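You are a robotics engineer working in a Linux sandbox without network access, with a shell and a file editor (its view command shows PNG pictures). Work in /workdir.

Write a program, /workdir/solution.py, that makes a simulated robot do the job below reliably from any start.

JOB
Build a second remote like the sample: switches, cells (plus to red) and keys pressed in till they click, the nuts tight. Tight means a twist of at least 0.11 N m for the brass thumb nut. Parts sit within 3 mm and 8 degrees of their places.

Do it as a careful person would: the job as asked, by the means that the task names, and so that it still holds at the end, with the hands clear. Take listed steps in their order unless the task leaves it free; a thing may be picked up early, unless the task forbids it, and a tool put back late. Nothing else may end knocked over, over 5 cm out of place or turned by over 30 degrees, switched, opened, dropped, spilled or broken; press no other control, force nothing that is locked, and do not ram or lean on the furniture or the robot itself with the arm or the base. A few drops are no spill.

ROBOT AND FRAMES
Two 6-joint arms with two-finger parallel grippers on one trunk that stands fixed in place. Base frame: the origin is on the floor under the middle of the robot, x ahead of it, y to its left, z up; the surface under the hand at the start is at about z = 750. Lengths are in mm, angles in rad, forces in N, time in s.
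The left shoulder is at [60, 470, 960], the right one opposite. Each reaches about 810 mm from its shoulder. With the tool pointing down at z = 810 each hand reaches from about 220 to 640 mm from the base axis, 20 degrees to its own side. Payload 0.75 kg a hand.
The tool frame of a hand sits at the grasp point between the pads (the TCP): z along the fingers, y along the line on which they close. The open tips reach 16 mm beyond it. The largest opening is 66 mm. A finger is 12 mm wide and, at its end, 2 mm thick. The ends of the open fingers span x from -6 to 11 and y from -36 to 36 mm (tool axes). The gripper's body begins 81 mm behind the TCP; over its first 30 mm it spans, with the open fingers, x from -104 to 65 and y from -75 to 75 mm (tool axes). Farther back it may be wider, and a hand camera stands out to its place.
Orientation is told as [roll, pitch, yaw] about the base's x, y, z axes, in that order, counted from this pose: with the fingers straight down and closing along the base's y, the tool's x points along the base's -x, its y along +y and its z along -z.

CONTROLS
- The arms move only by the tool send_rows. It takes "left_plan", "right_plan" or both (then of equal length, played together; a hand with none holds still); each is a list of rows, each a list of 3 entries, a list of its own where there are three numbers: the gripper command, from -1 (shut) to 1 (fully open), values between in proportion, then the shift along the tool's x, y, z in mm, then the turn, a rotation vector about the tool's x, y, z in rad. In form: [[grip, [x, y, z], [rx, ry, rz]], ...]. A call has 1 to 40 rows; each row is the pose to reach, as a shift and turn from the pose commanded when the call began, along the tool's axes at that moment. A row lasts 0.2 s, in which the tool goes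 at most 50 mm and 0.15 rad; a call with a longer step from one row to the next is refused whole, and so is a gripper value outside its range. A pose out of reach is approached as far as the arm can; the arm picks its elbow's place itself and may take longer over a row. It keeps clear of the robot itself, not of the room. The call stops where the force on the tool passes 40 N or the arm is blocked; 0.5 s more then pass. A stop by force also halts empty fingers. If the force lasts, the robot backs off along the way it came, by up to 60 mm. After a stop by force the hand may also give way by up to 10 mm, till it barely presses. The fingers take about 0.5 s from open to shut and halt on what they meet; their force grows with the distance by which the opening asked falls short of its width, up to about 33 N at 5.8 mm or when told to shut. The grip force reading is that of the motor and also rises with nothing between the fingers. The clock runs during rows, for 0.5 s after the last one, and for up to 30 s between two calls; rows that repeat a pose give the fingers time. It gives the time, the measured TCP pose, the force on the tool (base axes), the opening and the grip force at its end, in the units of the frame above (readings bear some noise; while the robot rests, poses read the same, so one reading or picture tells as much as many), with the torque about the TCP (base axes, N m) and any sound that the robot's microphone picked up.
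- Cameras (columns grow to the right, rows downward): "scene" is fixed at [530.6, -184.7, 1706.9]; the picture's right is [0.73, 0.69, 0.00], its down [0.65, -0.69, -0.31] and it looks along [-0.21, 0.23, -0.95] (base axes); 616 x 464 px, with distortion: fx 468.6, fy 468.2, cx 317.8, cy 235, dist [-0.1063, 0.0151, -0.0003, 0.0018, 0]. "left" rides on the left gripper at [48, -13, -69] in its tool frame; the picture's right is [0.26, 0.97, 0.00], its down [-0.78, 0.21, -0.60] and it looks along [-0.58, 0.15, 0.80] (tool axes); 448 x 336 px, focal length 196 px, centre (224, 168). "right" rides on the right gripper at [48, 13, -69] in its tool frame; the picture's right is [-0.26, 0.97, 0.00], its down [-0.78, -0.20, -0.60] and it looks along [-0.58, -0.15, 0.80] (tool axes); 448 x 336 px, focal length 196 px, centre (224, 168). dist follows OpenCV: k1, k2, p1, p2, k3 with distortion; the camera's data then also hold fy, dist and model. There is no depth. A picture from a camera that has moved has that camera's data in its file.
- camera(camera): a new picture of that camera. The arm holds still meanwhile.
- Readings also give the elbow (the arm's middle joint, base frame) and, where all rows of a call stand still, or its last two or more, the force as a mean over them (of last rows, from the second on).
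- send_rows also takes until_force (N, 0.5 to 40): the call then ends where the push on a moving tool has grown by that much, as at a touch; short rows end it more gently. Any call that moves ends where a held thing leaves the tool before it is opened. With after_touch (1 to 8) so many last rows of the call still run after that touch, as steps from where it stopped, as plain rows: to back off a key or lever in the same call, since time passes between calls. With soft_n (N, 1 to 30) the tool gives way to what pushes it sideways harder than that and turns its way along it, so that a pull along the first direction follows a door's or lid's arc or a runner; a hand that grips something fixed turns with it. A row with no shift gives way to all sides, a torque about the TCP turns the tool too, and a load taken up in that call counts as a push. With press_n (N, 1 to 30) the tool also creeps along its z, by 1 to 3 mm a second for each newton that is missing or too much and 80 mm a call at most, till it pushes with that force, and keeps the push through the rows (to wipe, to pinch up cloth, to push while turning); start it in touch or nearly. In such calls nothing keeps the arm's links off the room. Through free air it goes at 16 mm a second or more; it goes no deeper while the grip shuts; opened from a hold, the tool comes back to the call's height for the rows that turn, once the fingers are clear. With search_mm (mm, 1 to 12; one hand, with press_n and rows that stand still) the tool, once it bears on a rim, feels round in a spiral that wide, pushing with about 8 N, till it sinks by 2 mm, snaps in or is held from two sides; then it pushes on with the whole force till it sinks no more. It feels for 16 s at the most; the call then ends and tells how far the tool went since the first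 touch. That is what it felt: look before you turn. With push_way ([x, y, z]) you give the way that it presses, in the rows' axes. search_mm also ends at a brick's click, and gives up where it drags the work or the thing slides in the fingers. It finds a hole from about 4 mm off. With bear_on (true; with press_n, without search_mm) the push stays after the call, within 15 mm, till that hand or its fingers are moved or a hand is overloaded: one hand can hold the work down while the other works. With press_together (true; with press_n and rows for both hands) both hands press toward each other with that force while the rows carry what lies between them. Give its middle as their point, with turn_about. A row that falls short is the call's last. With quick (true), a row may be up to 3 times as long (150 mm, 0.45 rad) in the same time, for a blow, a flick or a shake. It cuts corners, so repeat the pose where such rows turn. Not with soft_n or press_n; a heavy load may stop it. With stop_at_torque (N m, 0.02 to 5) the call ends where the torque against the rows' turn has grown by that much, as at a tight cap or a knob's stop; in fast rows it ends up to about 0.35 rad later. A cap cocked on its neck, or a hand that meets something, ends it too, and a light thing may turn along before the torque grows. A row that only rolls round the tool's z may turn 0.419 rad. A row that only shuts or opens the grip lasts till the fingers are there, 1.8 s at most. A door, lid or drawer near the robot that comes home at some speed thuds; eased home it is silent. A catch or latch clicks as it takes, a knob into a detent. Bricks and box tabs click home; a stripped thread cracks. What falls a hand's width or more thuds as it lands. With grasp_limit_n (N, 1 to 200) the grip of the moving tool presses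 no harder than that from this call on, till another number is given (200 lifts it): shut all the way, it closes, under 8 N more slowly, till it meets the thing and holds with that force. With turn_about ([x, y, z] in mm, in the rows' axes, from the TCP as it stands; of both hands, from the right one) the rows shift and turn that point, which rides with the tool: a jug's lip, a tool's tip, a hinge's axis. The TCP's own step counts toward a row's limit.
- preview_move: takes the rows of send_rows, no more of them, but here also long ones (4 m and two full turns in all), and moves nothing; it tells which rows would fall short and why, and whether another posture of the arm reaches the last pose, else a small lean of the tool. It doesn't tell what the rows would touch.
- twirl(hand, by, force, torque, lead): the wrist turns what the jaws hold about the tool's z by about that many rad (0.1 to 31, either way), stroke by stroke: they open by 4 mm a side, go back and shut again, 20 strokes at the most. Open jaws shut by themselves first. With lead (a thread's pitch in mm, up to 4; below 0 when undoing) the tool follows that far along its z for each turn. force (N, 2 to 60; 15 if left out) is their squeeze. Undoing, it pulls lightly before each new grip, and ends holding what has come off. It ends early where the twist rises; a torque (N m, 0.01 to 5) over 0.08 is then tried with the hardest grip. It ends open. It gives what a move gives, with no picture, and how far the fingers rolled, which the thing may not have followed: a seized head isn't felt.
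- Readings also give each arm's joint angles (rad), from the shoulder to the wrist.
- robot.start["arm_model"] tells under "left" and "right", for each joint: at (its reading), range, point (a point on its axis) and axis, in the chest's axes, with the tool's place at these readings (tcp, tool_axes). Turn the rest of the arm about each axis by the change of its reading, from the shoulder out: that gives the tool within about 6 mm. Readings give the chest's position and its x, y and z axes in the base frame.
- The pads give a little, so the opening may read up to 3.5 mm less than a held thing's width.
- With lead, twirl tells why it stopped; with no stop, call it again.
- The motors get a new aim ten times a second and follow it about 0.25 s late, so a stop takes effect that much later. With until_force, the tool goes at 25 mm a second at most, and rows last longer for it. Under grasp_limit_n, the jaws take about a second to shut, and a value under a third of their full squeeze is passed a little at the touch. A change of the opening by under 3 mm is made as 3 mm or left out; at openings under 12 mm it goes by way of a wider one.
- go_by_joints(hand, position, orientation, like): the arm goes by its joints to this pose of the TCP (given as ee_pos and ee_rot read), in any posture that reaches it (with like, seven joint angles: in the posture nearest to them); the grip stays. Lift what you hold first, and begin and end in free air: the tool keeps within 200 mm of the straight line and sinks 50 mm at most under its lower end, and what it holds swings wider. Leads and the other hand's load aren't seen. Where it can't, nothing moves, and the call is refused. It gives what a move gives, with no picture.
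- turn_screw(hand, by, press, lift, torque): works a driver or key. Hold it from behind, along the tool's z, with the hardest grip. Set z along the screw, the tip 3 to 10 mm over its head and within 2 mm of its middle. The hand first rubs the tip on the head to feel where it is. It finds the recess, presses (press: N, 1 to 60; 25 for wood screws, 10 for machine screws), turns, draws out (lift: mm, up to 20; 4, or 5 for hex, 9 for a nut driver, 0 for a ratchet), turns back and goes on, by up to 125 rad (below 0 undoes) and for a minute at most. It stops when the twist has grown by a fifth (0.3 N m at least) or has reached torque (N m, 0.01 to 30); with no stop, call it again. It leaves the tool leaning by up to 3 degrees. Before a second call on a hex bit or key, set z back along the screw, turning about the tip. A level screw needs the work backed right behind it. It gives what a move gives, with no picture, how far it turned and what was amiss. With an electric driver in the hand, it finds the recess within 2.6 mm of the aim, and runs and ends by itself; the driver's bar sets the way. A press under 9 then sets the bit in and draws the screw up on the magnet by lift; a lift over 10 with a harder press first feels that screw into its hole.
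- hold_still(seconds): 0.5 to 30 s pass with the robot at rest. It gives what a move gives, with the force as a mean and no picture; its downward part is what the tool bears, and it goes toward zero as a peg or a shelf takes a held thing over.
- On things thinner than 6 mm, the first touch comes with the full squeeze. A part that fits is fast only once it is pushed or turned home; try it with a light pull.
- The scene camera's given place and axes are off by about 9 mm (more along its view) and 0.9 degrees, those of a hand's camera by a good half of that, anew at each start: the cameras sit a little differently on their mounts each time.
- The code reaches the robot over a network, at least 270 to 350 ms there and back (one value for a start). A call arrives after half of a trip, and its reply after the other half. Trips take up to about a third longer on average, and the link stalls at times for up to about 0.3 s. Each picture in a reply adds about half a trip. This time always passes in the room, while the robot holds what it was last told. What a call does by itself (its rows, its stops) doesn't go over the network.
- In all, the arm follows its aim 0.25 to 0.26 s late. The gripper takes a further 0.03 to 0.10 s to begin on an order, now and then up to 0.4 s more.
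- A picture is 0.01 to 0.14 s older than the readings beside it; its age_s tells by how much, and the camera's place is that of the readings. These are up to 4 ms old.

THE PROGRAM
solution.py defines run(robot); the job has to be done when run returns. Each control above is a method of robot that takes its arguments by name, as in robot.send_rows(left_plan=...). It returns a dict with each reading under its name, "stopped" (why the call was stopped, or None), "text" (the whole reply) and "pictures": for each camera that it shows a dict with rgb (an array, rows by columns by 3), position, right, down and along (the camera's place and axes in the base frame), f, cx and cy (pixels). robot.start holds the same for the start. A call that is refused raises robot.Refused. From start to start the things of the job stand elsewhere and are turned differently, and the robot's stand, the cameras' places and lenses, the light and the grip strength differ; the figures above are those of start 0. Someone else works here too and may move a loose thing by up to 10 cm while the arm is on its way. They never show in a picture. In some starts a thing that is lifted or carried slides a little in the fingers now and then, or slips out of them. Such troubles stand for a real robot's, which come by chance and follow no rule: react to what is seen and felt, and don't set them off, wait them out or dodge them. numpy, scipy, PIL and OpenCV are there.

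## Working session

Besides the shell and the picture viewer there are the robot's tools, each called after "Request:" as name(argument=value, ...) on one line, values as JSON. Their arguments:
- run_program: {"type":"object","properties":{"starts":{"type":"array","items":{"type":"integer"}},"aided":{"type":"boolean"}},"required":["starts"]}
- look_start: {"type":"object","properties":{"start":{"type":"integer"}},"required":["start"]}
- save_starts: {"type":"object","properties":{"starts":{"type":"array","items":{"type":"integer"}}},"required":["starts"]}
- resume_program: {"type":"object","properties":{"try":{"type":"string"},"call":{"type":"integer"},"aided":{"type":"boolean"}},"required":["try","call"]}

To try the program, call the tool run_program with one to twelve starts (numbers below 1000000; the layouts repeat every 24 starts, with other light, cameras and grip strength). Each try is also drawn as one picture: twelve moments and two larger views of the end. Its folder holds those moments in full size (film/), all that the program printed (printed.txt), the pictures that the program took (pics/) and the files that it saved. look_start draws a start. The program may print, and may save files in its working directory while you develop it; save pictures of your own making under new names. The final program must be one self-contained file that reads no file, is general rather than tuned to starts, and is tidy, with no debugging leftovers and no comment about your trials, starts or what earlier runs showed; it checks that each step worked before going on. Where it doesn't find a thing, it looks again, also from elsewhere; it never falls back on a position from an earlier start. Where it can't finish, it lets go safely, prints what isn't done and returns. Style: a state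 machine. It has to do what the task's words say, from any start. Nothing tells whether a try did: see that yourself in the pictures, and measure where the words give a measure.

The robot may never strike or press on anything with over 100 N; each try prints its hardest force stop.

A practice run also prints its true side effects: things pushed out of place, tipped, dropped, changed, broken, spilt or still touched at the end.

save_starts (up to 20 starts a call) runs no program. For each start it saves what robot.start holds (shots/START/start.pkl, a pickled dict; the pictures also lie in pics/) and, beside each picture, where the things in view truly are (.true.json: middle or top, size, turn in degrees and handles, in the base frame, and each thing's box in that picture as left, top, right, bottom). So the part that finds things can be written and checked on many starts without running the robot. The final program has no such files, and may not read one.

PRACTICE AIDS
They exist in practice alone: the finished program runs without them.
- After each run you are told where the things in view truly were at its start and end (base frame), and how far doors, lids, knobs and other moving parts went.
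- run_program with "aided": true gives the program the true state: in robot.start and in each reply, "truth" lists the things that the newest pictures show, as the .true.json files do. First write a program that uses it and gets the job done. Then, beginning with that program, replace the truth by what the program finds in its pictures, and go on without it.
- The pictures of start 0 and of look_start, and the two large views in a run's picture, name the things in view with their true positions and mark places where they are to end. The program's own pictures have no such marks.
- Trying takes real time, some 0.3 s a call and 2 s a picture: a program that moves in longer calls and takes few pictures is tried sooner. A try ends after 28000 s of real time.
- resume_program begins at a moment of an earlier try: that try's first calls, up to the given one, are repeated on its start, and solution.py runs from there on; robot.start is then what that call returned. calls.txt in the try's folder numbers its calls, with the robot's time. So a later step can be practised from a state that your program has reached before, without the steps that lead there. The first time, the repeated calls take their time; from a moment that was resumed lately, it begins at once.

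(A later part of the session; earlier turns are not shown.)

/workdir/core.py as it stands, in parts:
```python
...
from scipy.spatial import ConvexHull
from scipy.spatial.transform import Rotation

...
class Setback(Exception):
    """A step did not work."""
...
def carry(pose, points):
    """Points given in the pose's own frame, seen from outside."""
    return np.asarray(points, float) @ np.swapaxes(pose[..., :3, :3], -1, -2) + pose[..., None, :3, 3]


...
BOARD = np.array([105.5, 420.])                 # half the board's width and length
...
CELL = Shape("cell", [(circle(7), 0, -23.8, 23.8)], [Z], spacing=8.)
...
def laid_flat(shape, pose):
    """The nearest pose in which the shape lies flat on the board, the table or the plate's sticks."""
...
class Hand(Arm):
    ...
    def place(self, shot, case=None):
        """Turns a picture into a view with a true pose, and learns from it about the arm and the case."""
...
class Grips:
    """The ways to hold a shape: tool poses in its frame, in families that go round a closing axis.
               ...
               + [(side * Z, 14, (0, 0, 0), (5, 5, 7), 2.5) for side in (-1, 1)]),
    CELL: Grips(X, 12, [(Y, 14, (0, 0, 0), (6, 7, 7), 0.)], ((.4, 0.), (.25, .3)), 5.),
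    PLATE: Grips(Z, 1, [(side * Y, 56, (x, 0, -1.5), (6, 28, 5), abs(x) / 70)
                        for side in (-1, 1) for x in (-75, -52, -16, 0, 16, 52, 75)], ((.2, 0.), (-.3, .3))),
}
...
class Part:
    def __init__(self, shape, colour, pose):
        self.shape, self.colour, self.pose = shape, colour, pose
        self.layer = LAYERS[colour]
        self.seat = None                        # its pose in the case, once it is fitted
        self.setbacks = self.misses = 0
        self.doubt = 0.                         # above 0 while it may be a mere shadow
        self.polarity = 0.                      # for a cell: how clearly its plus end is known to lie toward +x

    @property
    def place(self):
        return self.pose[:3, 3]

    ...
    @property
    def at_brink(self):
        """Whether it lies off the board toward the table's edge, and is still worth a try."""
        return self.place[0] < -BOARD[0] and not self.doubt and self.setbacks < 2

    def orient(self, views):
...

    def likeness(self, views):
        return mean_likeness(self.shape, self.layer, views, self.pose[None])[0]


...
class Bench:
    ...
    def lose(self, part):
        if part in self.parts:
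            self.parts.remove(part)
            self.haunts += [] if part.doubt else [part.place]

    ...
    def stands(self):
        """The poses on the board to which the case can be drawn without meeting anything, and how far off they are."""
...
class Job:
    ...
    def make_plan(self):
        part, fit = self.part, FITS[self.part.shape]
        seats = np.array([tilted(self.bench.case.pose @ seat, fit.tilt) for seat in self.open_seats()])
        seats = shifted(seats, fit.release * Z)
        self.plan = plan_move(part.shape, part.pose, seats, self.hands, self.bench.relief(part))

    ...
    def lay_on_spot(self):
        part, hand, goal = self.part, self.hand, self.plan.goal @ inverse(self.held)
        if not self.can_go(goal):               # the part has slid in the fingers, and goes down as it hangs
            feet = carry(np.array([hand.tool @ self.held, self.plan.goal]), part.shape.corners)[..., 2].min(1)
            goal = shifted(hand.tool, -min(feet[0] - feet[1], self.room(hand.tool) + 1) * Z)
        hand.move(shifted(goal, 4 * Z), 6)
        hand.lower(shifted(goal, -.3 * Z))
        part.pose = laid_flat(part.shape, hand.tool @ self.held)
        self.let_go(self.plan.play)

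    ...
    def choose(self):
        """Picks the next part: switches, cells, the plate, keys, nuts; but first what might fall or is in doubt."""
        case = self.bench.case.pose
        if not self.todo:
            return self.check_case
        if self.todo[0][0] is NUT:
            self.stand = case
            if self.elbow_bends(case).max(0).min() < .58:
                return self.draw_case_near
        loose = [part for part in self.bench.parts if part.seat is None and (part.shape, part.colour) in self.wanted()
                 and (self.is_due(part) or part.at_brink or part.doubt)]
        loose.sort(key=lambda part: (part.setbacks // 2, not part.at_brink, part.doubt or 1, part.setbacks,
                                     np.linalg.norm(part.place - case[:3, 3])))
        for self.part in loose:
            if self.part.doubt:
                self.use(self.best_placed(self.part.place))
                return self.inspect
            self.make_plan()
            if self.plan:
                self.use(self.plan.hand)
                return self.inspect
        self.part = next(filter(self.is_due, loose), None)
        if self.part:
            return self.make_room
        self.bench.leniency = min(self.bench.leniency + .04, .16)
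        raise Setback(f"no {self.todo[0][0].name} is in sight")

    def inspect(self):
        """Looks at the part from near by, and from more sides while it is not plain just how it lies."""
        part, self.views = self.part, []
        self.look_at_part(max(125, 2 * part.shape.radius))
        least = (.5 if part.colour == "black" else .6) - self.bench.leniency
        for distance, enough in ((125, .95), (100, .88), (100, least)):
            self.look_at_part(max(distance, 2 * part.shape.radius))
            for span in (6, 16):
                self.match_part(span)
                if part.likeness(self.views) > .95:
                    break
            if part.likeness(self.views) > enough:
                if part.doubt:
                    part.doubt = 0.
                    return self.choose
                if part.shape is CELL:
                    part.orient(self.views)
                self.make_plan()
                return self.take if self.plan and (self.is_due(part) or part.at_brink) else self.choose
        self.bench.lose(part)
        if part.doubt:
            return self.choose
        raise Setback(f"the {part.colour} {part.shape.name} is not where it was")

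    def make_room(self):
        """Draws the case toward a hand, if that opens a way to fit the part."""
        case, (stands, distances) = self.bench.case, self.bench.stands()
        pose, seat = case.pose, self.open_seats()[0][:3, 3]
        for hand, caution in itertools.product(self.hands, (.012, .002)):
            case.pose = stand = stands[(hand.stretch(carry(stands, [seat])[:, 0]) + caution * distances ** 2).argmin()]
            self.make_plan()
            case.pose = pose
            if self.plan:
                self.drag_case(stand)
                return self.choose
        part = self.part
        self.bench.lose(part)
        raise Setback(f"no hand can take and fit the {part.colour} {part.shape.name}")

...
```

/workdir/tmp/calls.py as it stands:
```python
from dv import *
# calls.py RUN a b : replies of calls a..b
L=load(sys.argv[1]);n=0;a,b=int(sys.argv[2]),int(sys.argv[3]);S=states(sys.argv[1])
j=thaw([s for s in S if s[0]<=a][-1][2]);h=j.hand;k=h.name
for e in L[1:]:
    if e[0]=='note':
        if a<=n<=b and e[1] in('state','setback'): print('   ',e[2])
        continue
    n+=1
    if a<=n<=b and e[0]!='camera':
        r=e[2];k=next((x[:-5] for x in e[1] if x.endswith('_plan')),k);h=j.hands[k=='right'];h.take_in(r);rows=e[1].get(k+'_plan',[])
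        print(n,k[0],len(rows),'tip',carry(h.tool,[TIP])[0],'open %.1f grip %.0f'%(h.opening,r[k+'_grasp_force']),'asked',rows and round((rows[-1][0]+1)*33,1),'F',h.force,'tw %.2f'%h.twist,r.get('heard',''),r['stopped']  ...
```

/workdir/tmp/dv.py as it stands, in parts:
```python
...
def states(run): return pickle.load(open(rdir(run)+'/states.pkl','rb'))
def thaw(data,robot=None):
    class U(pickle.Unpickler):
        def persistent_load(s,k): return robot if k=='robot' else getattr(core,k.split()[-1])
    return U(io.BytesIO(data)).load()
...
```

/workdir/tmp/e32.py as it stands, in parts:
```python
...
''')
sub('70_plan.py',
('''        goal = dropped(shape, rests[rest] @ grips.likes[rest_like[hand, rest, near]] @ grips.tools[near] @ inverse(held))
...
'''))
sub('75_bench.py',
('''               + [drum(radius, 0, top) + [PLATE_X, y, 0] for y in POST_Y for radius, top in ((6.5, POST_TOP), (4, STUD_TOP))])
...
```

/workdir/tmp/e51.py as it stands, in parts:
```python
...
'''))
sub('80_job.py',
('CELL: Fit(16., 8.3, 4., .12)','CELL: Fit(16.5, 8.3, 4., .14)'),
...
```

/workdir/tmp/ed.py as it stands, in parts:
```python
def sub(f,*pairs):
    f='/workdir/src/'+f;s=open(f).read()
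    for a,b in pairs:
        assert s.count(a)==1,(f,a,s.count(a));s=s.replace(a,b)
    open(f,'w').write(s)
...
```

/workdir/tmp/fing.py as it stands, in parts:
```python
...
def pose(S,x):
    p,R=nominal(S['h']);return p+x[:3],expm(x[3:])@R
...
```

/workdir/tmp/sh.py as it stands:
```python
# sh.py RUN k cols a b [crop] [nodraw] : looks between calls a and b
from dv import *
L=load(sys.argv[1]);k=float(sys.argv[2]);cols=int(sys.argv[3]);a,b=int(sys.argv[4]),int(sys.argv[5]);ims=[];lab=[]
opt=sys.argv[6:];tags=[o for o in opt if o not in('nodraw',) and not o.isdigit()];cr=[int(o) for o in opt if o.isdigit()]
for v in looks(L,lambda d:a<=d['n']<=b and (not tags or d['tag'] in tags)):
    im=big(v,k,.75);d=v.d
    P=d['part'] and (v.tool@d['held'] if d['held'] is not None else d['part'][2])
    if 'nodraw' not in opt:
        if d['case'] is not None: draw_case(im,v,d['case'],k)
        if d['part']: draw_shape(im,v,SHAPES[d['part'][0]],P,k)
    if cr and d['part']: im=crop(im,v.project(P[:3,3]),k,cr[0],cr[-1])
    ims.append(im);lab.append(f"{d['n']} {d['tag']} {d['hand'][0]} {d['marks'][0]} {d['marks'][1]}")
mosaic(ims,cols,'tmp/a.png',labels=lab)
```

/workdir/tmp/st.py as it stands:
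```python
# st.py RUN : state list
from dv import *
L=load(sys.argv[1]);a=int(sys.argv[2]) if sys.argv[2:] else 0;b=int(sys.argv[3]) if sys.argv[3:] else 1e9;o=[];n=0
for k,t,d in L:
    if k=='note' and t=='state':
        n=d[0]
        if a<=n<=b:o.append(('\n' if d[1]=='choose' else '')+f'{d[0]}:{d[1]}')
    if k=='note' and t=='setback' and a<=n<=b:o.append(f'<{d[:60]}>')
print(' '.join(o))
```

View /workdir/tmp/a.png

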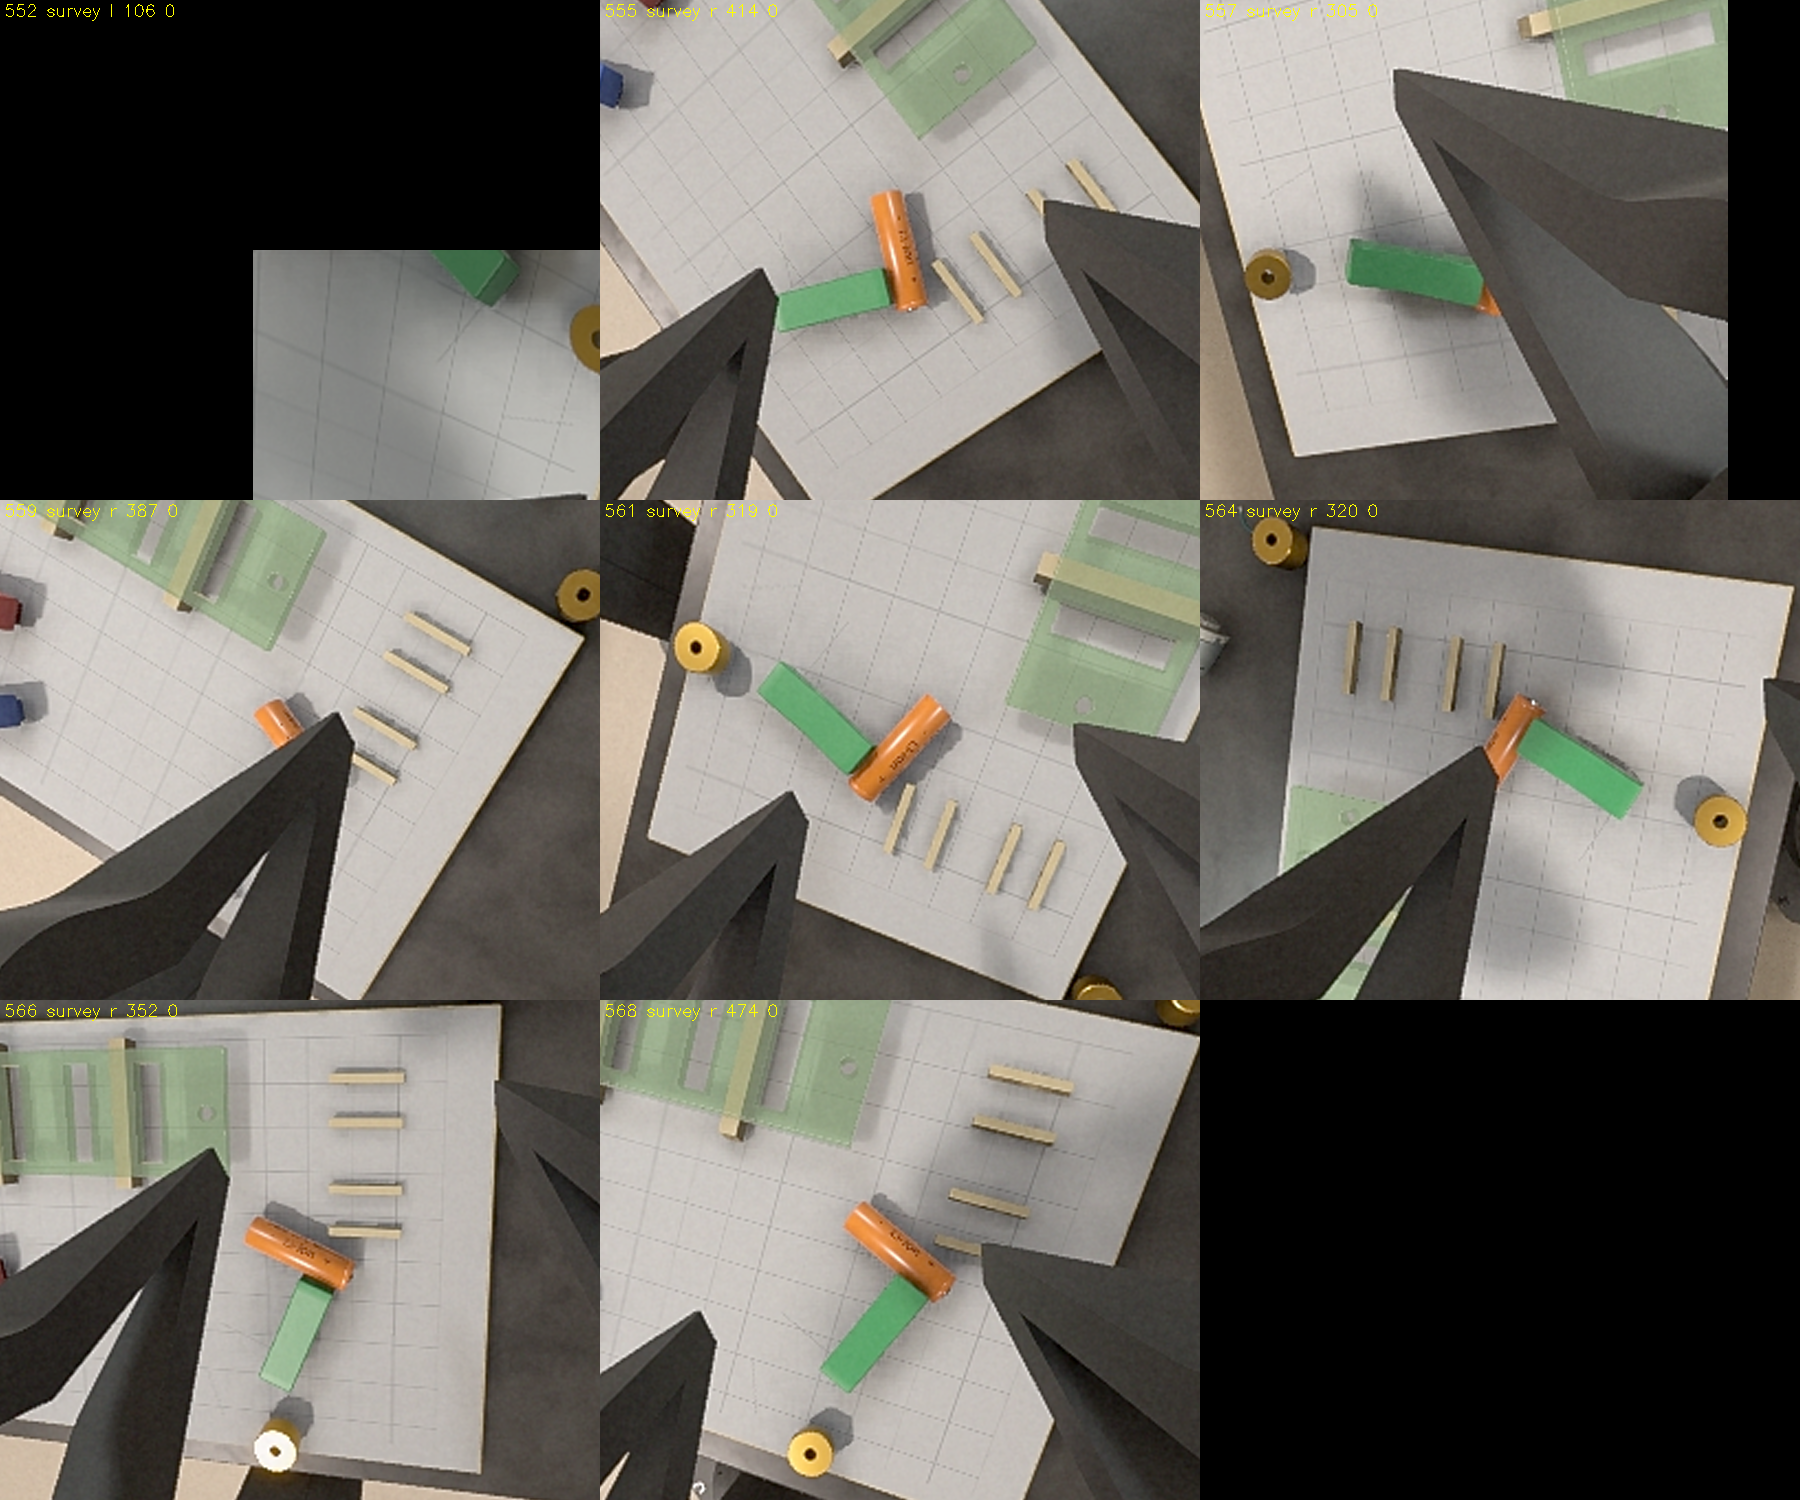

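View /workdir/tmp/b.png

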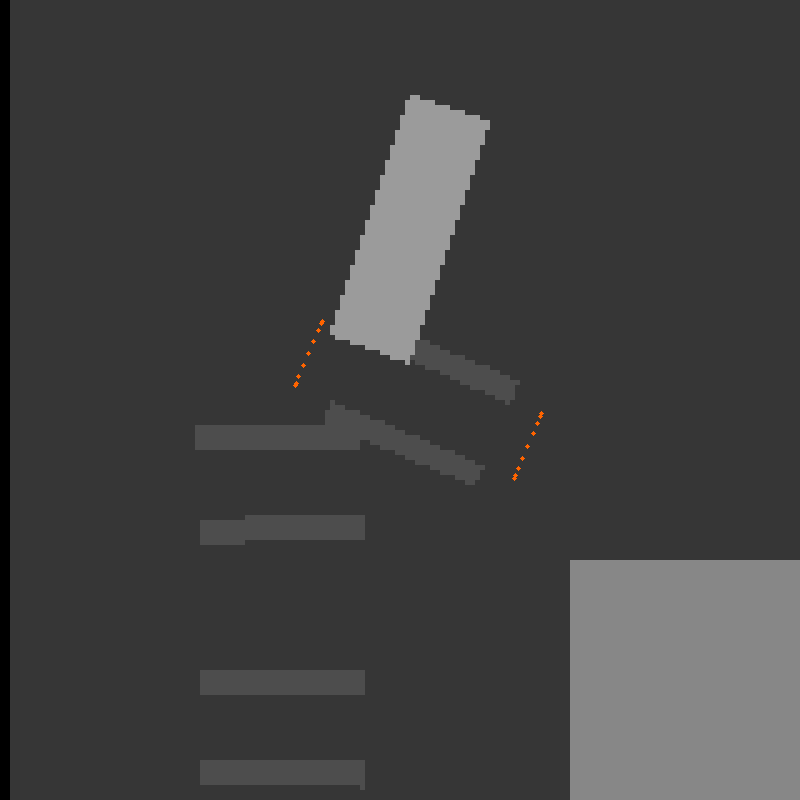

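```bash
cd /workdir && python3 tmp/st.py 030_start1202 735 800; python3 tmp/calls.py 030_start1202 750 780; python3 tmp/st.py 030_start1204 820 880; python3 tmp/calls.py 030_start1204 830 860;  python3 tmp/st.py 030_start1212 570 680; python3 tmp/calls.py 030_start1212 580 606; python3 tmp/sh.py 030_start1212 1.4 3 575 640
```

```text
738:swing_back 742:grip_nut 747:turn_nut 755:swing_back 759:grip_nut <grip_nut: the fingers do not get down round the part> 768:recover 770:grip_nut 777:turn_nut
750 r 9 tip [ 14.9  -66.95  43.58] open 17.9 grip 33 asked 0.0 F [ 1.1  1.9 13.5] tw 0.05  
751 r 9 tip [ 10.81 -62.8   43.47] open 17.9 grip 33 asked 0.0 F [-2.2 -1.9  5. ] tw 0.07  
752 r 9 tip [ 13.12 -57.68  43.22] open 17.9 grip 33 asked 0.0 F [-1.7 -1.7  5.5] tw 0.03  
753 r 5 tip [ 16.32 -57.04  43.  ] open 17.9 grip 33 asked 0.0 F [1.3 2.1 9.3] tw 0.06  
754 r 1 tip [ 16.95 -56.98  43.  ] open 17.9 grip 33 asked 0.0 F [ 1.7  2.8 12.1] tw 0.09  
755 r 1 tip [ 17.35 -57.08  42.8 ] open 17.9 grip 33 asked 0.0 F [ 3.3  5.6 12.6] tw 0.04  
    (755, 'swing_back')
756 r 1 tip [ 17.35 -56.98  43.  ] open 17.9 grip 33 asked 0.0 F [0.4 0.4 2. ] tw 0.00  
757 r 2 tip [ 17.05 -56.78  43.1 ] open 24.2 grip 0 asked 24.0 F [ 0.8   1.04 -0.56] tw -0.00  
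758 r 5 tip [ 16.16 -56.6   52.28] open 24.2 grip 0 asked 24.0 F [ 0.2 -0.2 -0.7] tw 0.01  
759 r 15 tip [ 19.06 -58.66  53.19] open 24.2 grip 0 asked 24.0 F [0.4 1.9 0.2] tw 0.03  
    (759, 'grip_nut')
761 r 4 tip [ 19.1  -60.09  50.25] open 24.2 grip 0 asked 24.0 F [-0.7 -0.2 -1.1] tw 0.04  
762 r 5 tip [ 19.44 -59.1   43.13] open 24.2 grip 0 asked 24.0 F [ 3.   2.7 -1.3] tw -0.02  
763 r 4 tip [ 19.18 -59.74  45.86] open 24.2 grip 0 asked 24.0 F [ 1.   1.9 -0.4] tw 0.02  
764 r 4 tip [ 20.36 -59.47  46.69] open 24.2 grip 0 asked 24.0 F [0.6 1.3 0.3] tw 0.02  
765 r 4 tip [ 19.16 -60.59  42.25] open 24.2 grip 0 asked 24.0 F [-3.9 -4.2 -1.4] tw 0.01  
766 r 4 tip [ 19.8  -59.71  41.37] open 24.2 grip 0 asked 24.0 F [ 3.2  4.5 -0.2] tw 0.03  
767 r 4 tip [ 19.46 -58.64  42.15] open 24.2 grip 0 asked 24.0 F [3.9 6.5 0.5] tw 0.01  
768 r 4 tip [ 19.71 -58.6   48.56] open 24.2 grip 0 asked 24.0 F [1.3 0.7 0.3] tw 0.04  
    grip_nut: the fingers do not get down round the part
    (768, 'recover')
769 r 1 tip [ 19.6  -58.81  48.65] open 24.2 grip 0 asked 24.0 F [-1.7 -3.4 -1.1] tw -0.04  
770 r 8 tip [ 19.41 -58.31  73.32] open 24.2 grip 0 asked 24.0 F [-2.3 -2.8 -0.1] tw -0.01  
    (770, 'grip_nut')
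771 r 6 tip [ 20.81 -60.55  56.62] open 24.2 grip 0 asked 24.0 F [-2.6 -2.8 -1.4] tw 0.03  
773 r 4 tip [ 18.23 -58.98  50.2 ] open 24.2 grip 0 asked 24.0 F [-2.6 -1.9 -0.1] tw 0.04  
774 r 4 tip [ 20.01 -59.75  49.15] open 24.2 grip 0 asked 24.0 F [-2.  -1.2 -0.4] tw -0.02  
775 r 4 tip [ 20.93 -58.17  52.95] open 24.2 grip 0 asked 24.0 F [ 0.2 -0.2 -0.4] tw -0.03  
776 r 6 tip [ 20.31 -59.17  44.37] open 24.2 grip 0 asked 24.0 F [ 2.9  2.5 -0.5] tw 0.00  
777 r 3 tip [ 20.06 -59.18  44.54] open 18.3 grip 33 asked 0.0 F [0.05 0.21 0.09] tw -0.01  
    (777, 'turn_nut')
778 r 2 tip [ 19.55 -59.83  44.34] open 18.3 grip 33 asked 0.0 F [-3.2 -4.9  4.8] tw -0.01  
779 r 9 tip [ 20.04 -66.03  43.76] open 17.9 grip 32 asked 0.0 F [-0.9 -2.2 10. ] tw 0.04  
780 r 9 tip [ 14.6  -68.05  43.49] open 17.9 grip 33 asked 0.0 F [-0.1  0.9 12. ] tw 0.04  
825:bring 827:aim 832:insert 834:release 837:grip_nut <grip_nut: the fingers do not get down round the part> 848:recover 850:grip_nut 857:turn_nut 863:swing_back 867:grip_nut 874:turn_nut 880:swing_back
830 r 4 tip [ 10.88 -72.95  54.14] open 18.2 grip 33 asked 0.0 F [ 1.3  2.1 -1.5] tw 0.01  
831 r 4 tip [ 11.57 -73.21  52.63] open 18.2 grip 33 asked 0.0 F [ 2.6  1.7 -1.1] tw 0.01  
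832 r 4 tip [ 12.24 -72.59  54.66] open 18.2 grip 34 asked 0.0 F [ 2.5  3.  -1.3] tw 0.01  
    (832, 'insert')
833 r 6 tip [ 11.72 -74.16  45.86] open 18.2 grip 34 asked 0.0 F [-3.86 -3.53  2.07] tw 0.04  
834 r 3 tip [ 11.93 -74.04  45.76] open 18.2 grip 33 asked 0.0 F [ 0.74  0.98 10.12] tw -0.03  
    (834, 'release')
835 r 1 tip [ 11.82 -74.14  45.95] open 18.2 grip 33 asked 0.0 F [-3.3 -3.7 -2.7] tw 0.02  
836 r 2 tip [ 11.4  -74.37  46.34] open 24.2 grip 0 asked 24.0 F [-4.24 -4.5  -0.75] tw 0.01  
837 r 8 tip [ 11.94 -73.49  73.15] open 24.2 grip 0 asked 24.0 F [-4.1 -3.8 -1.6] tw 0.00  
    (837, 'grip_nut')
838 r 26 tip [ 17.27 -70.52  57.27] open 24.2 grip 0 asked 24.0 F [-3.9 -3.3 -1.2] tw 0.00  
840 r 4 tip [ 15.48 -73.37  54.81] open 24.2 grip 0 asked 24.0 F [-2.7 -3.1 -1.4] tw -0.01  
841 r 4 tip [ 16.4  -70.97  55.64] open 24.2 grip 0 asked 24.0 F [-3.3 -3.8 -1.2] tw -0.02  
842 r 6 tip [ 15.74 -72.48  45.43] open 24.2 grip 0 asked 24.0 F [2.4 3.6 0. ] tw 0.00  
843 r 4 tip [ 17.36 -70.38  54.21] open 24.2 grip 0 asked 24.0 F [ 0.4 -1.3 -0.8] tw 0.00  
844 r 4 tip [ 14.92 -73.2   46.11] open 24.2 grip 0 asked 24.0 F [-2.7 -4.6 -0.8] tw 0.00  
845 r 4 tip [ 15.27 -73.4   47.14] open 24.2 grip 0 asked 24.0 F [-3.2 -3.3 -1.1] tw -0.02  
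846 r 4 tip [ 14.94 -73.08  45.43] open 24.2 grip 0 asked 24.0 F [-2.9 -3.5 -1.1] tw -0.01  
847 r 4 tip [ 14.85 -74.25  43.84] open 24.2 grip 0 asked 24.0 F [ 4.3  5.1 -0.1] tw 0.01  
848 r 4 tip [ 16.64 -70.97  53.18] open 24.2 grip 0 asked 24.0 F [-2.8 -2.6 -0.7] tw 0.00  
    grip_nut: the fingers do not get down round the part
    (848, 'recover')
849 r 1 tip [ 17.24 -70.34  55.87] open 24.2 grip 0 asked 24.0 F [-4.7 -5.9 -1.1] tw -0.00  
850 r 8 tip [ 16.97 -70.16  73.16] open 24.2 grip 0 asked 24.0 F [ 5.4  7.3 -0.6] tw 0.01  
    (850, 'grip_nut')
851 r 6 tip [ 15.59 -69.28  58.2 ] open 24.2 grip 0 asked 24.0 F [-4.4 -3.1 -0.7] tw -0.01  
853 r 4 tip [ 16.65 -70.27  56.67] open 24.2 grip 0 asked 24.0 F [ 0.4  1.3 -0.5] tw -0.01  
854 r 4 tip [ 17.69 -70.95  57.49] open 24.2 grip 0 asked 24.0 F [3.4 4.8 0. ] tw 0.02  
855 r 4 tip [ 15.17 -72.66  53.11] open 24.2 grip 0 asked 24.0 F [-2.8 -3.7 -1.5] tw -0.01  
856 r 5 tip [ 15.49 -71.7   48.08] open 24.2 grip 0 asked 24.0 F [ 3.   2.6 -0.4] tw -0.02  
857 r 3 tip [ 15.36 -71.71  48.34] open 18.9 grip 33 asked 0.0 F [-2.91 -3.56 -0.24] tw -0.01  
    (857, 'turn_nut')
858 r 2 tip [ 15.29 -71.9   47.98] open 18.9 grip 33 asked 0.0 F [ 4.2  4.1 14.5] tw 0.00  
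859 r 9 tip [ 14.98 -76.74  47.94] open 18.9 grip 33 asked 0.0 F [ 3.8  2.6 11.7] tw 0.06  
860 r 9 tip [  9.87 -77.91  48.08] open 18.6 grip 33 asked 0.0 F [-5.4 -4.8  6.1] tw 0.04  
574:record 
574:choose 575:inspect 579:take 591:bring 593:aim 597:insert 599:release 602:confirm 602:check_plate <check_plate: the plate does not lie on its posts> 606:recover 606:inspect 614:take 626:bring 628:aim 632:insert 634:release 637:confirm 637:check_plate 641:record 
641:choose 641:inspect 645:take 652:bring 654:aim 658:insert 660:press 661:release 664:confirm 664:record 
664:choose 665:inspect 669:take 675:put_down
580 r 40 tip [  59.85 -294.92   41.01] open 65.9 grip 0 asked 65.0 F [ 2.2  1.6 -2. ] tw -0.01  
581 r 4 tip [  60.8  -294.65   28.29] open 65.9 grip 0 asked 65.0 F [ 2.7  1.3 -0.6] tw -0.01  
583 r 5 tip [  59.99 -293.31   15.49] open 65.9 grip 0 asked 65.0 F [-1.3  0.3 -0.4] tw -0.00  
584 r 4 tip [  61.59 -294.61   15.27] open 65.9 grip 0 asked 65.0 F [-0.1 -0.3  0.1] tw -0.01  
585 r 4 tip [  58.77 -293.71   14.93] open 65.9 grip 0 asked 65.0 F [1.  0.8 0.2] tw 0.05  
586 r 4 tip [  61.82 -294.54   16.06] open 65.9 grip 0 asked 65.0 F [1.1 0.  0.2] tw -0.03  
587 r 4 tip [  59.02 -293.98   14.65] open 65.9 grip 0 asked 65.0 F [-2.2 -0.9 -0.1] tw 0.01  
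588 r 6 tip [  60.95 -295.13    8.06] open 65.9 grip 0 asked 65.0 F [-1.5 -1.  -0.6] tw 0.01  
589 r 3 tip [  60.92 -294.15    8.37] open 55.4 grip 33 asked 0.0 F [-1.01 -0.35 -0.15] tw -0.02  
590 r 7 tip [  61.68 -293.61   29.77] open 55.4 grip 33 asked 0.0 F [ 0.9  0.7 -0.7] tw 0.01  
    (591, 'bring')
592 r 15 tip [ 20.75 -63.23  54.89] open 55.4 grip 32 asked 0.0 F [-4.9 -5.  -0.5] tw 0.02  
    (593, 'aim')
594 r 5 tip [ 19.62 -62.48  40.91] open 55.4 grip 33 asked 0.0 F [ 8.5  7.4 -0.5] tw 0.04  
596 r 4 tip [ 20.34 -61.77  50.77] open 55.4 grip 33 asked 0.0 F [-3.4 -4.2 -1.3] tw 0.01  
597 r 4 tip [ 20.51 -61.7   47.35] open 55.4 grip 33 asked 0.0 F [-4.  -5.1 -1.8] tw 0.02  
    (597, 'insert')
598 r 6 tip [ 20.36 -61.99  39.7 ] open 55.4 grip 33 asked 0.0 F [1.24 1.36 2.13] tw 0.01  
599 r 8 tip [ 21.03 -61.45  30.01] open 55.4 grip 33 asked 0.0 F [ 0.72 -0.03  2.98] tw 0.00  
    (599, 'release')
600 r 1 tip [ 21.01 -61.46  30.48] open 55.4 grip 33 asked 0.0 F [-4.8 -4.9 -0.4] tw -0.00  
601 r 2 tip [ 21.46 -60.83  32.1 ] open 60.5 grip 0 asked 60.5 F [-4.23 -4.32 -0.74] tw -0.00  
602 r 8 tip [ 21.62 -60.01  57.92] open 60.5 grip 0 asked 60.5 F [5.  5.8 0.6] tw -0.01  
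    (602, 'confirm')
    (602, 'check_plate')
603 r 26 tip [ 7.61  2.98 83.41] open 65.9 grip 0 asked 66.0 F [-2.  -2.  -1.2] tw -0.01  
605 r 10 tip [20.34 -6.09 77.77] open 65.9 grip 0 asked 66.0 F [5.5 7.  1. ] tw 0.05  
    check_plate: the plate does not lie on its posts
    (606, 'recover')
    (606, 'inspect')
```

View /workdir/tmp/a.png

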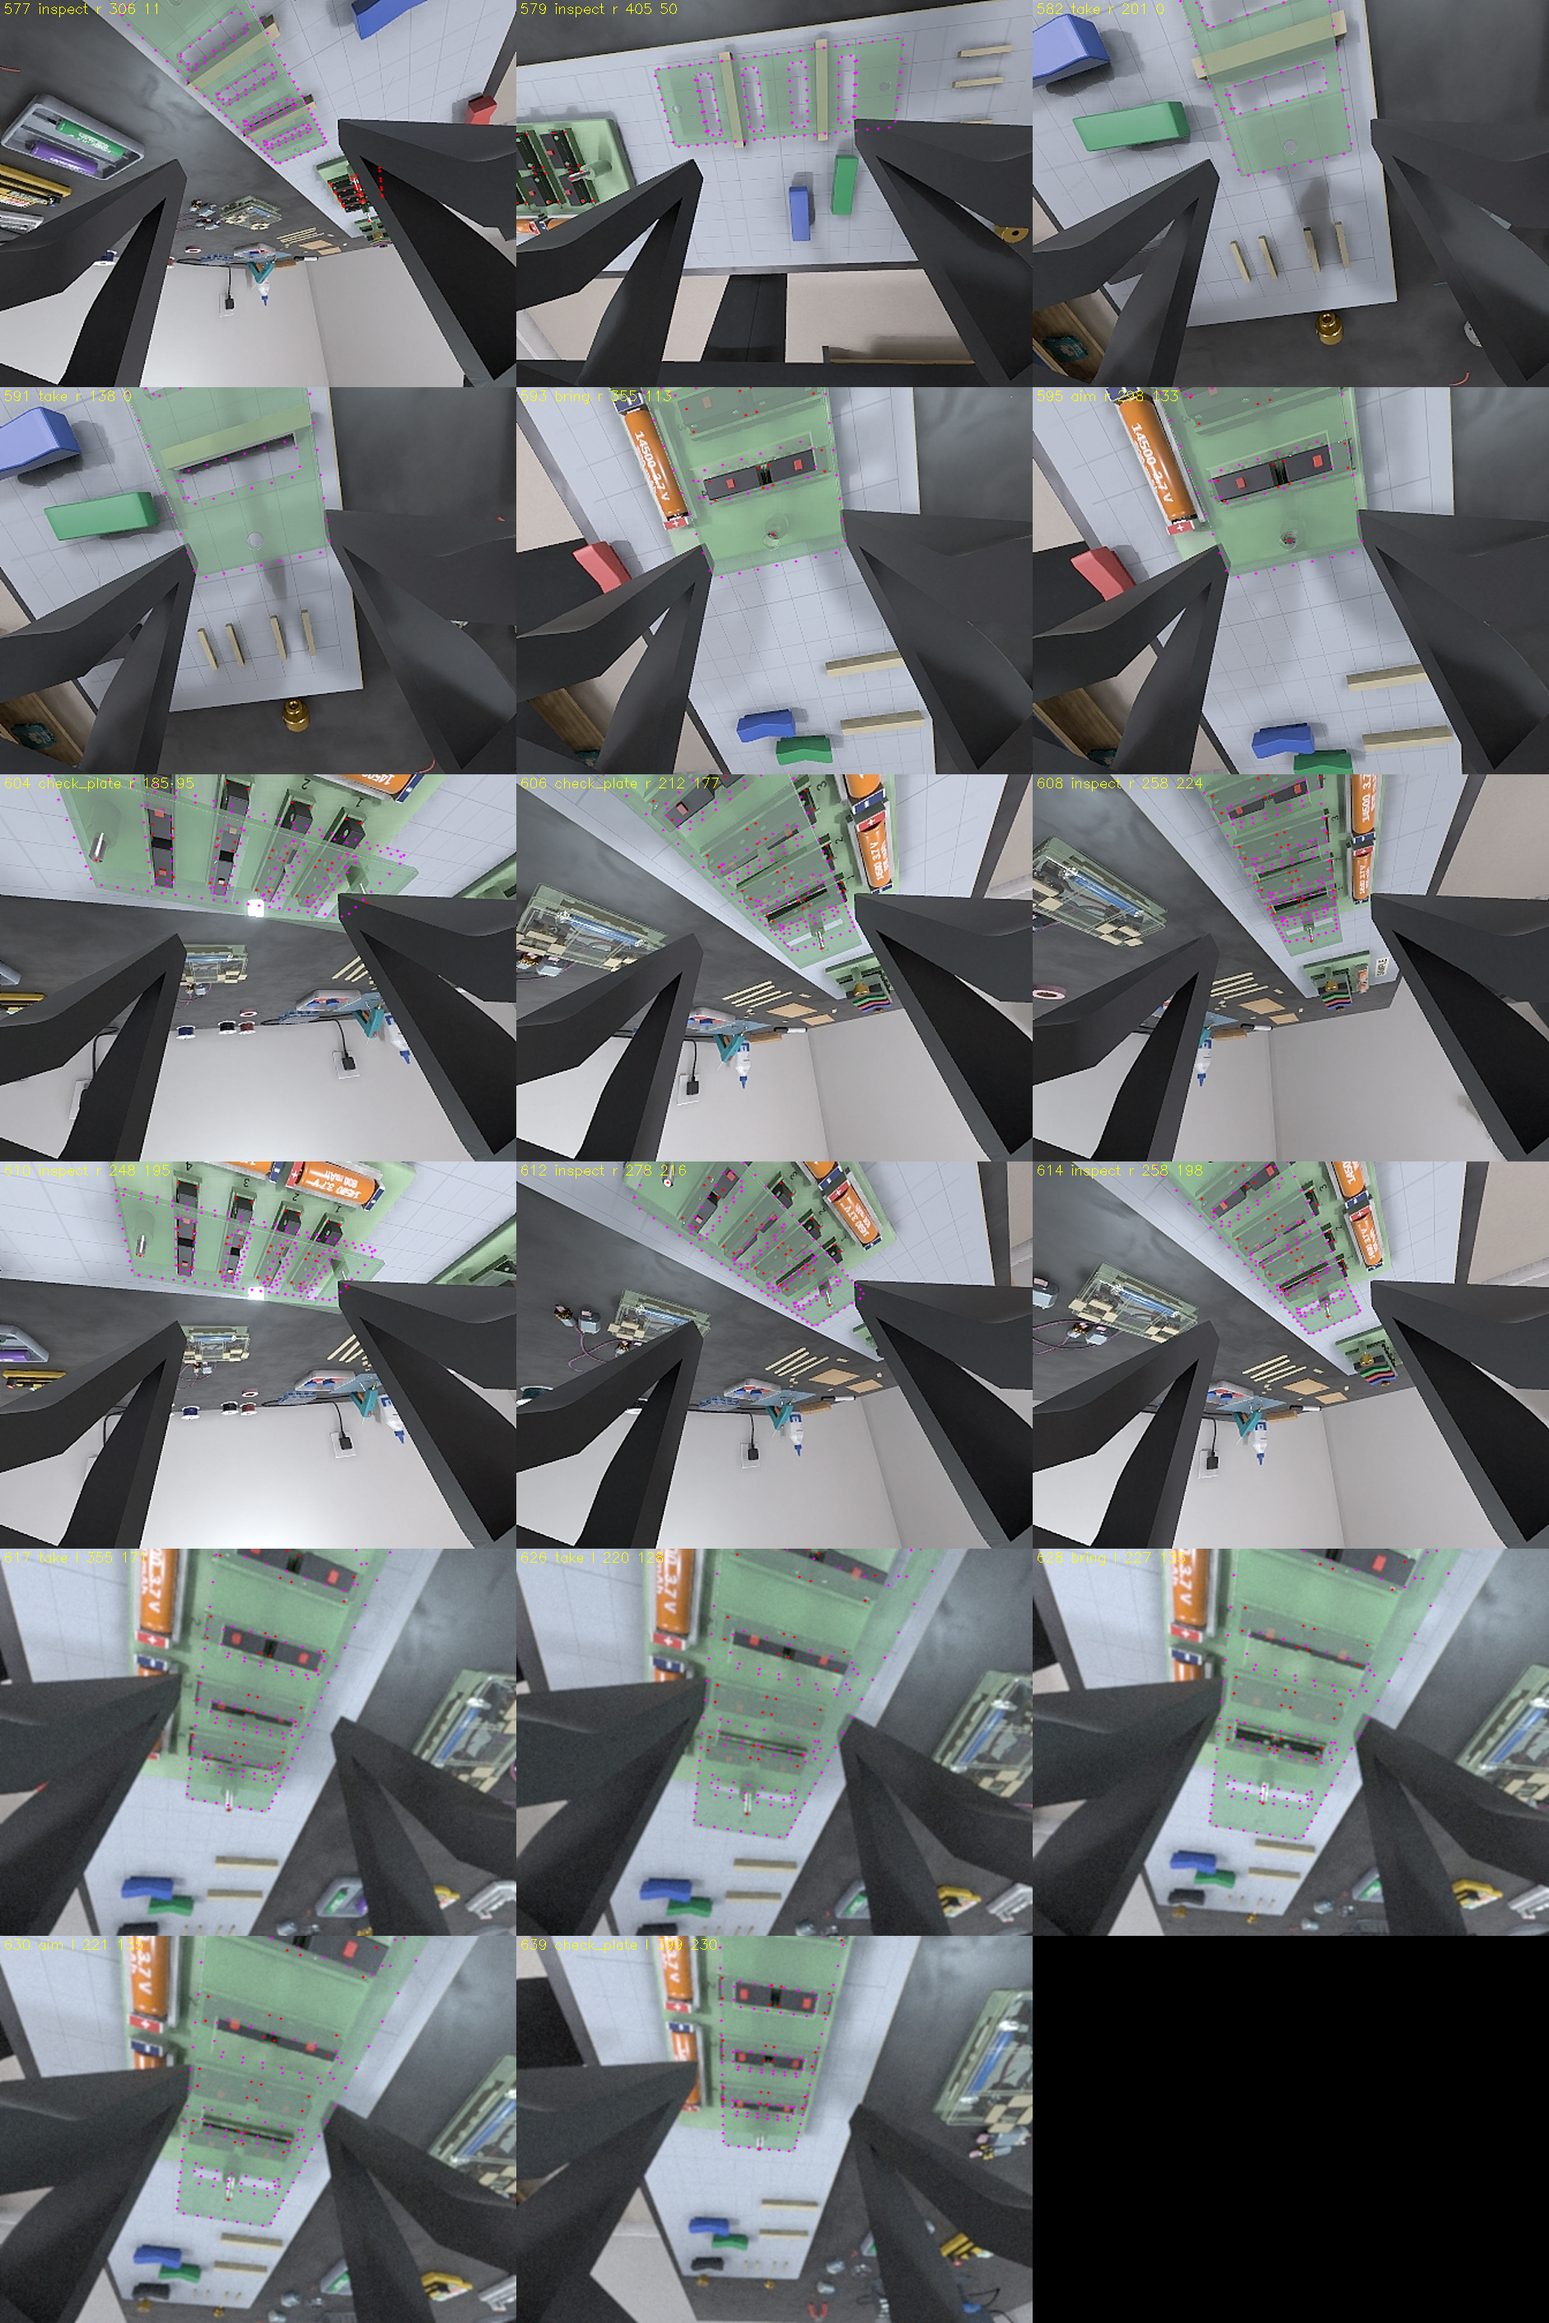

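```bash
cd /workdir && cp -r src tmp/src_030 && cd tmp && cat > e52.py <<'EOF'
from ed import *
sub('70_plan.py',
('''    CELL: Grips(X, 12, [(Y, 14, (0, 0, 0), (6, 7, 7), 0.)], ((.4, 0.), (.25, .3)), 5.),
''','''    CELL: Grips(X, 12, [(Y, 14, (0, 0, 0), (6, 7, 7), 0.)]
                + [(side * X, 50, (0, 0, 0), (6, 7, 7), 4.) for side in (-1, 1)], ((.4, 0.), (.25, .3)), 5.),
'''))
sub('75_bench.py',
('''        self.doubt = 0.                         # above 0 while it may be a mere shadow
''','''        self.doubt = 0.                         # above 0 while it may be a mere shadow
        self.hinders = False                    # whether it keeps the fingers off another part
'''),
('''    def at_brink(self):
        """Whether it lies off the board toward the table's edge, and is still worth a try."""
        return self.place[0] < -BOARD[0] and not self.doubt and self.setbacks < 2
''','''    def urgent(self):
        """Whether it is to be moved at once, as it is in the way or off the board toward the table's edge."""
        return (self.hinders or self.place[0] < -BOARD[0]) and not self.doubt and self.setbacks < 2
'''),
('''    def likeness(self, views):
''','''    def gap_to(self, other):
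        return cdist(*(carry(part.pose, part.shape.points)[:, :2] for part in (self, other))).min()

    def likeness(self, views):
'''))
sub('10_base.py',('''from scipy.spatial.transform''','''from scipy.spatial.distance import cdist
from scipy.spatial.transform'''))
s=open('/workdir/src/80_job.py').read().replace('at_brink','urgent');open('/workdir/src/80_job.py','w').write(s)
sub('80_job.py',
('''        """Draws the case toward a hand, if that opens a way to fit the part."""
        case, (stands, distances) = self.bench.case, self.bench.stands()
''','''        """Draws the case toward a hand if that opens a way to fit the part, or else has its neighbours moved."""
        part, case, (stands, distances) = self.part, self.bench.case, self.bench.stands()
'''),
('''        part = self.part
        self.bench.lose(part)
        raise Setback(f"no hand''','''        self.bench.lose(part)
        for other in self.bench.parts:
            other.hinders = other.gap_to(part) < 16
        raise Setback(f"no hand'''),
('''        part.pose = laid_flat(part.shape, hand.tool @ self.held)
''','''        part.pose, part.hinders = laid_flat(part.shape, hand.tool @ self.held), False
'''),
('''but first what might fall or is in doubt."""''','''but first what is urgent or in doubt."""'''))
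EOF
python3 e52.py && cd .. && python3 build.py && grep -n "urgent\|hinders" core.py && cd tmp && cat > h70.py <<'EOF'
from dv import *
Part.hinders=False
S=states('030_start1203')
j=thaw([s for s in S if s[0]==548 and s[1]=='make_room'][0][2])
t=time.time();j.make_plan();p=j.plan;print(time.time()-t,p and (p.hand.name,p.width,p.play,p.seat,p.goal[:3,3],(j.part.pose@p.grip)[:3,2]))
print([(q.shape.name,round(q.gap_to(j.part))) for q in j.bench.parts])
# do the usual cell plans stay as they were?
for run in sorted(glob.glob('/workdir/runs/030*')):
    for n,s,d in states(run.split('/')[-1]):
        if s=='take':
            j=thaw(d)
            if j.part.shape is CELL:
                old=j.plan;j.make_plan();print(run[-4:],n,j.plan.width,np.abs(j.plan.grip-old.grip).max()<1e-6,end=' | ')
EOF
python3 h70.py
```

```text
1528:        self.hinders = False                    # whether it keeps the fingers off another part
1540:    def urgent(self):
1542:        return (self.hinders or self.place[0] < -BOARD[0]) and not self.doubt and self.setbacks < 2
1987:        part.pose, part.hinders = laid_flat(part.shape, hand.tool @ self.held), False
2096:        """Picks the next part: switches, cells, the plate, keys, nuts; but first what is urgent or in doubt."""
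2105:                 and (self.is_due(part) or part.urgent or part.doubt)]
2106:        loose.sort(key=lambda part: (part.setbacks // 2, not part.urgent, part.doubt or 1, part.setbacks,
2140:                return self.take if self.plan and (self.is_due(part) or part.urgent) else self.choose
2159:            other.hinders = other.gap_to(part) < 16
3.1105685234069824 ('right', np.float64(50.0), 5.0, None, array([ -70., -280.,    7.]), array([ 0.,  0., -1.]))
[('key', 130), ('nut', 120), ('nut', 73), ('key', 1), ('cell', 334), ('plate', 20), ('key', 132), ('switch', 333), ('switch', 367), ('switch', 265), ('switch', 299), ('switch', 265), ('switch', 367), ('switch', 299), ('key', 274), ('switch', 333), ('cell', 0)]
1202 414 14.0 True | 1202 450 14.0 True | 1202 470 14.0 True | 1203 460 14.0 True | 1203 497 14.0 True | 1203 518 14.0 True | 1204 493 14.0 True | 1204 514 14.0 True | 1204 549 14.0 True | 1204 567 14.0 True | 1205 466 14.0 True | 1205 485 14.0 True | 1205 522 14.0 True | 1205 540 14.0 True | 1206 552 14.0 True | 1206 571 14.0 True | 1206 608 14.0 True | 1206 626 14.0 True | 1209 500 14.0 True | 1209 523 14.0 True | 1209 560 14.0 True | 1209 580 14.0 True | 1212 474 14.0 True | 1212 493 14.0 True | 1212 528 14.0 True | 1212 547 14.0 True | 1219 481 14.0 True | 1219 512 14.0 True | 1219 529 14.0 True | 
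```

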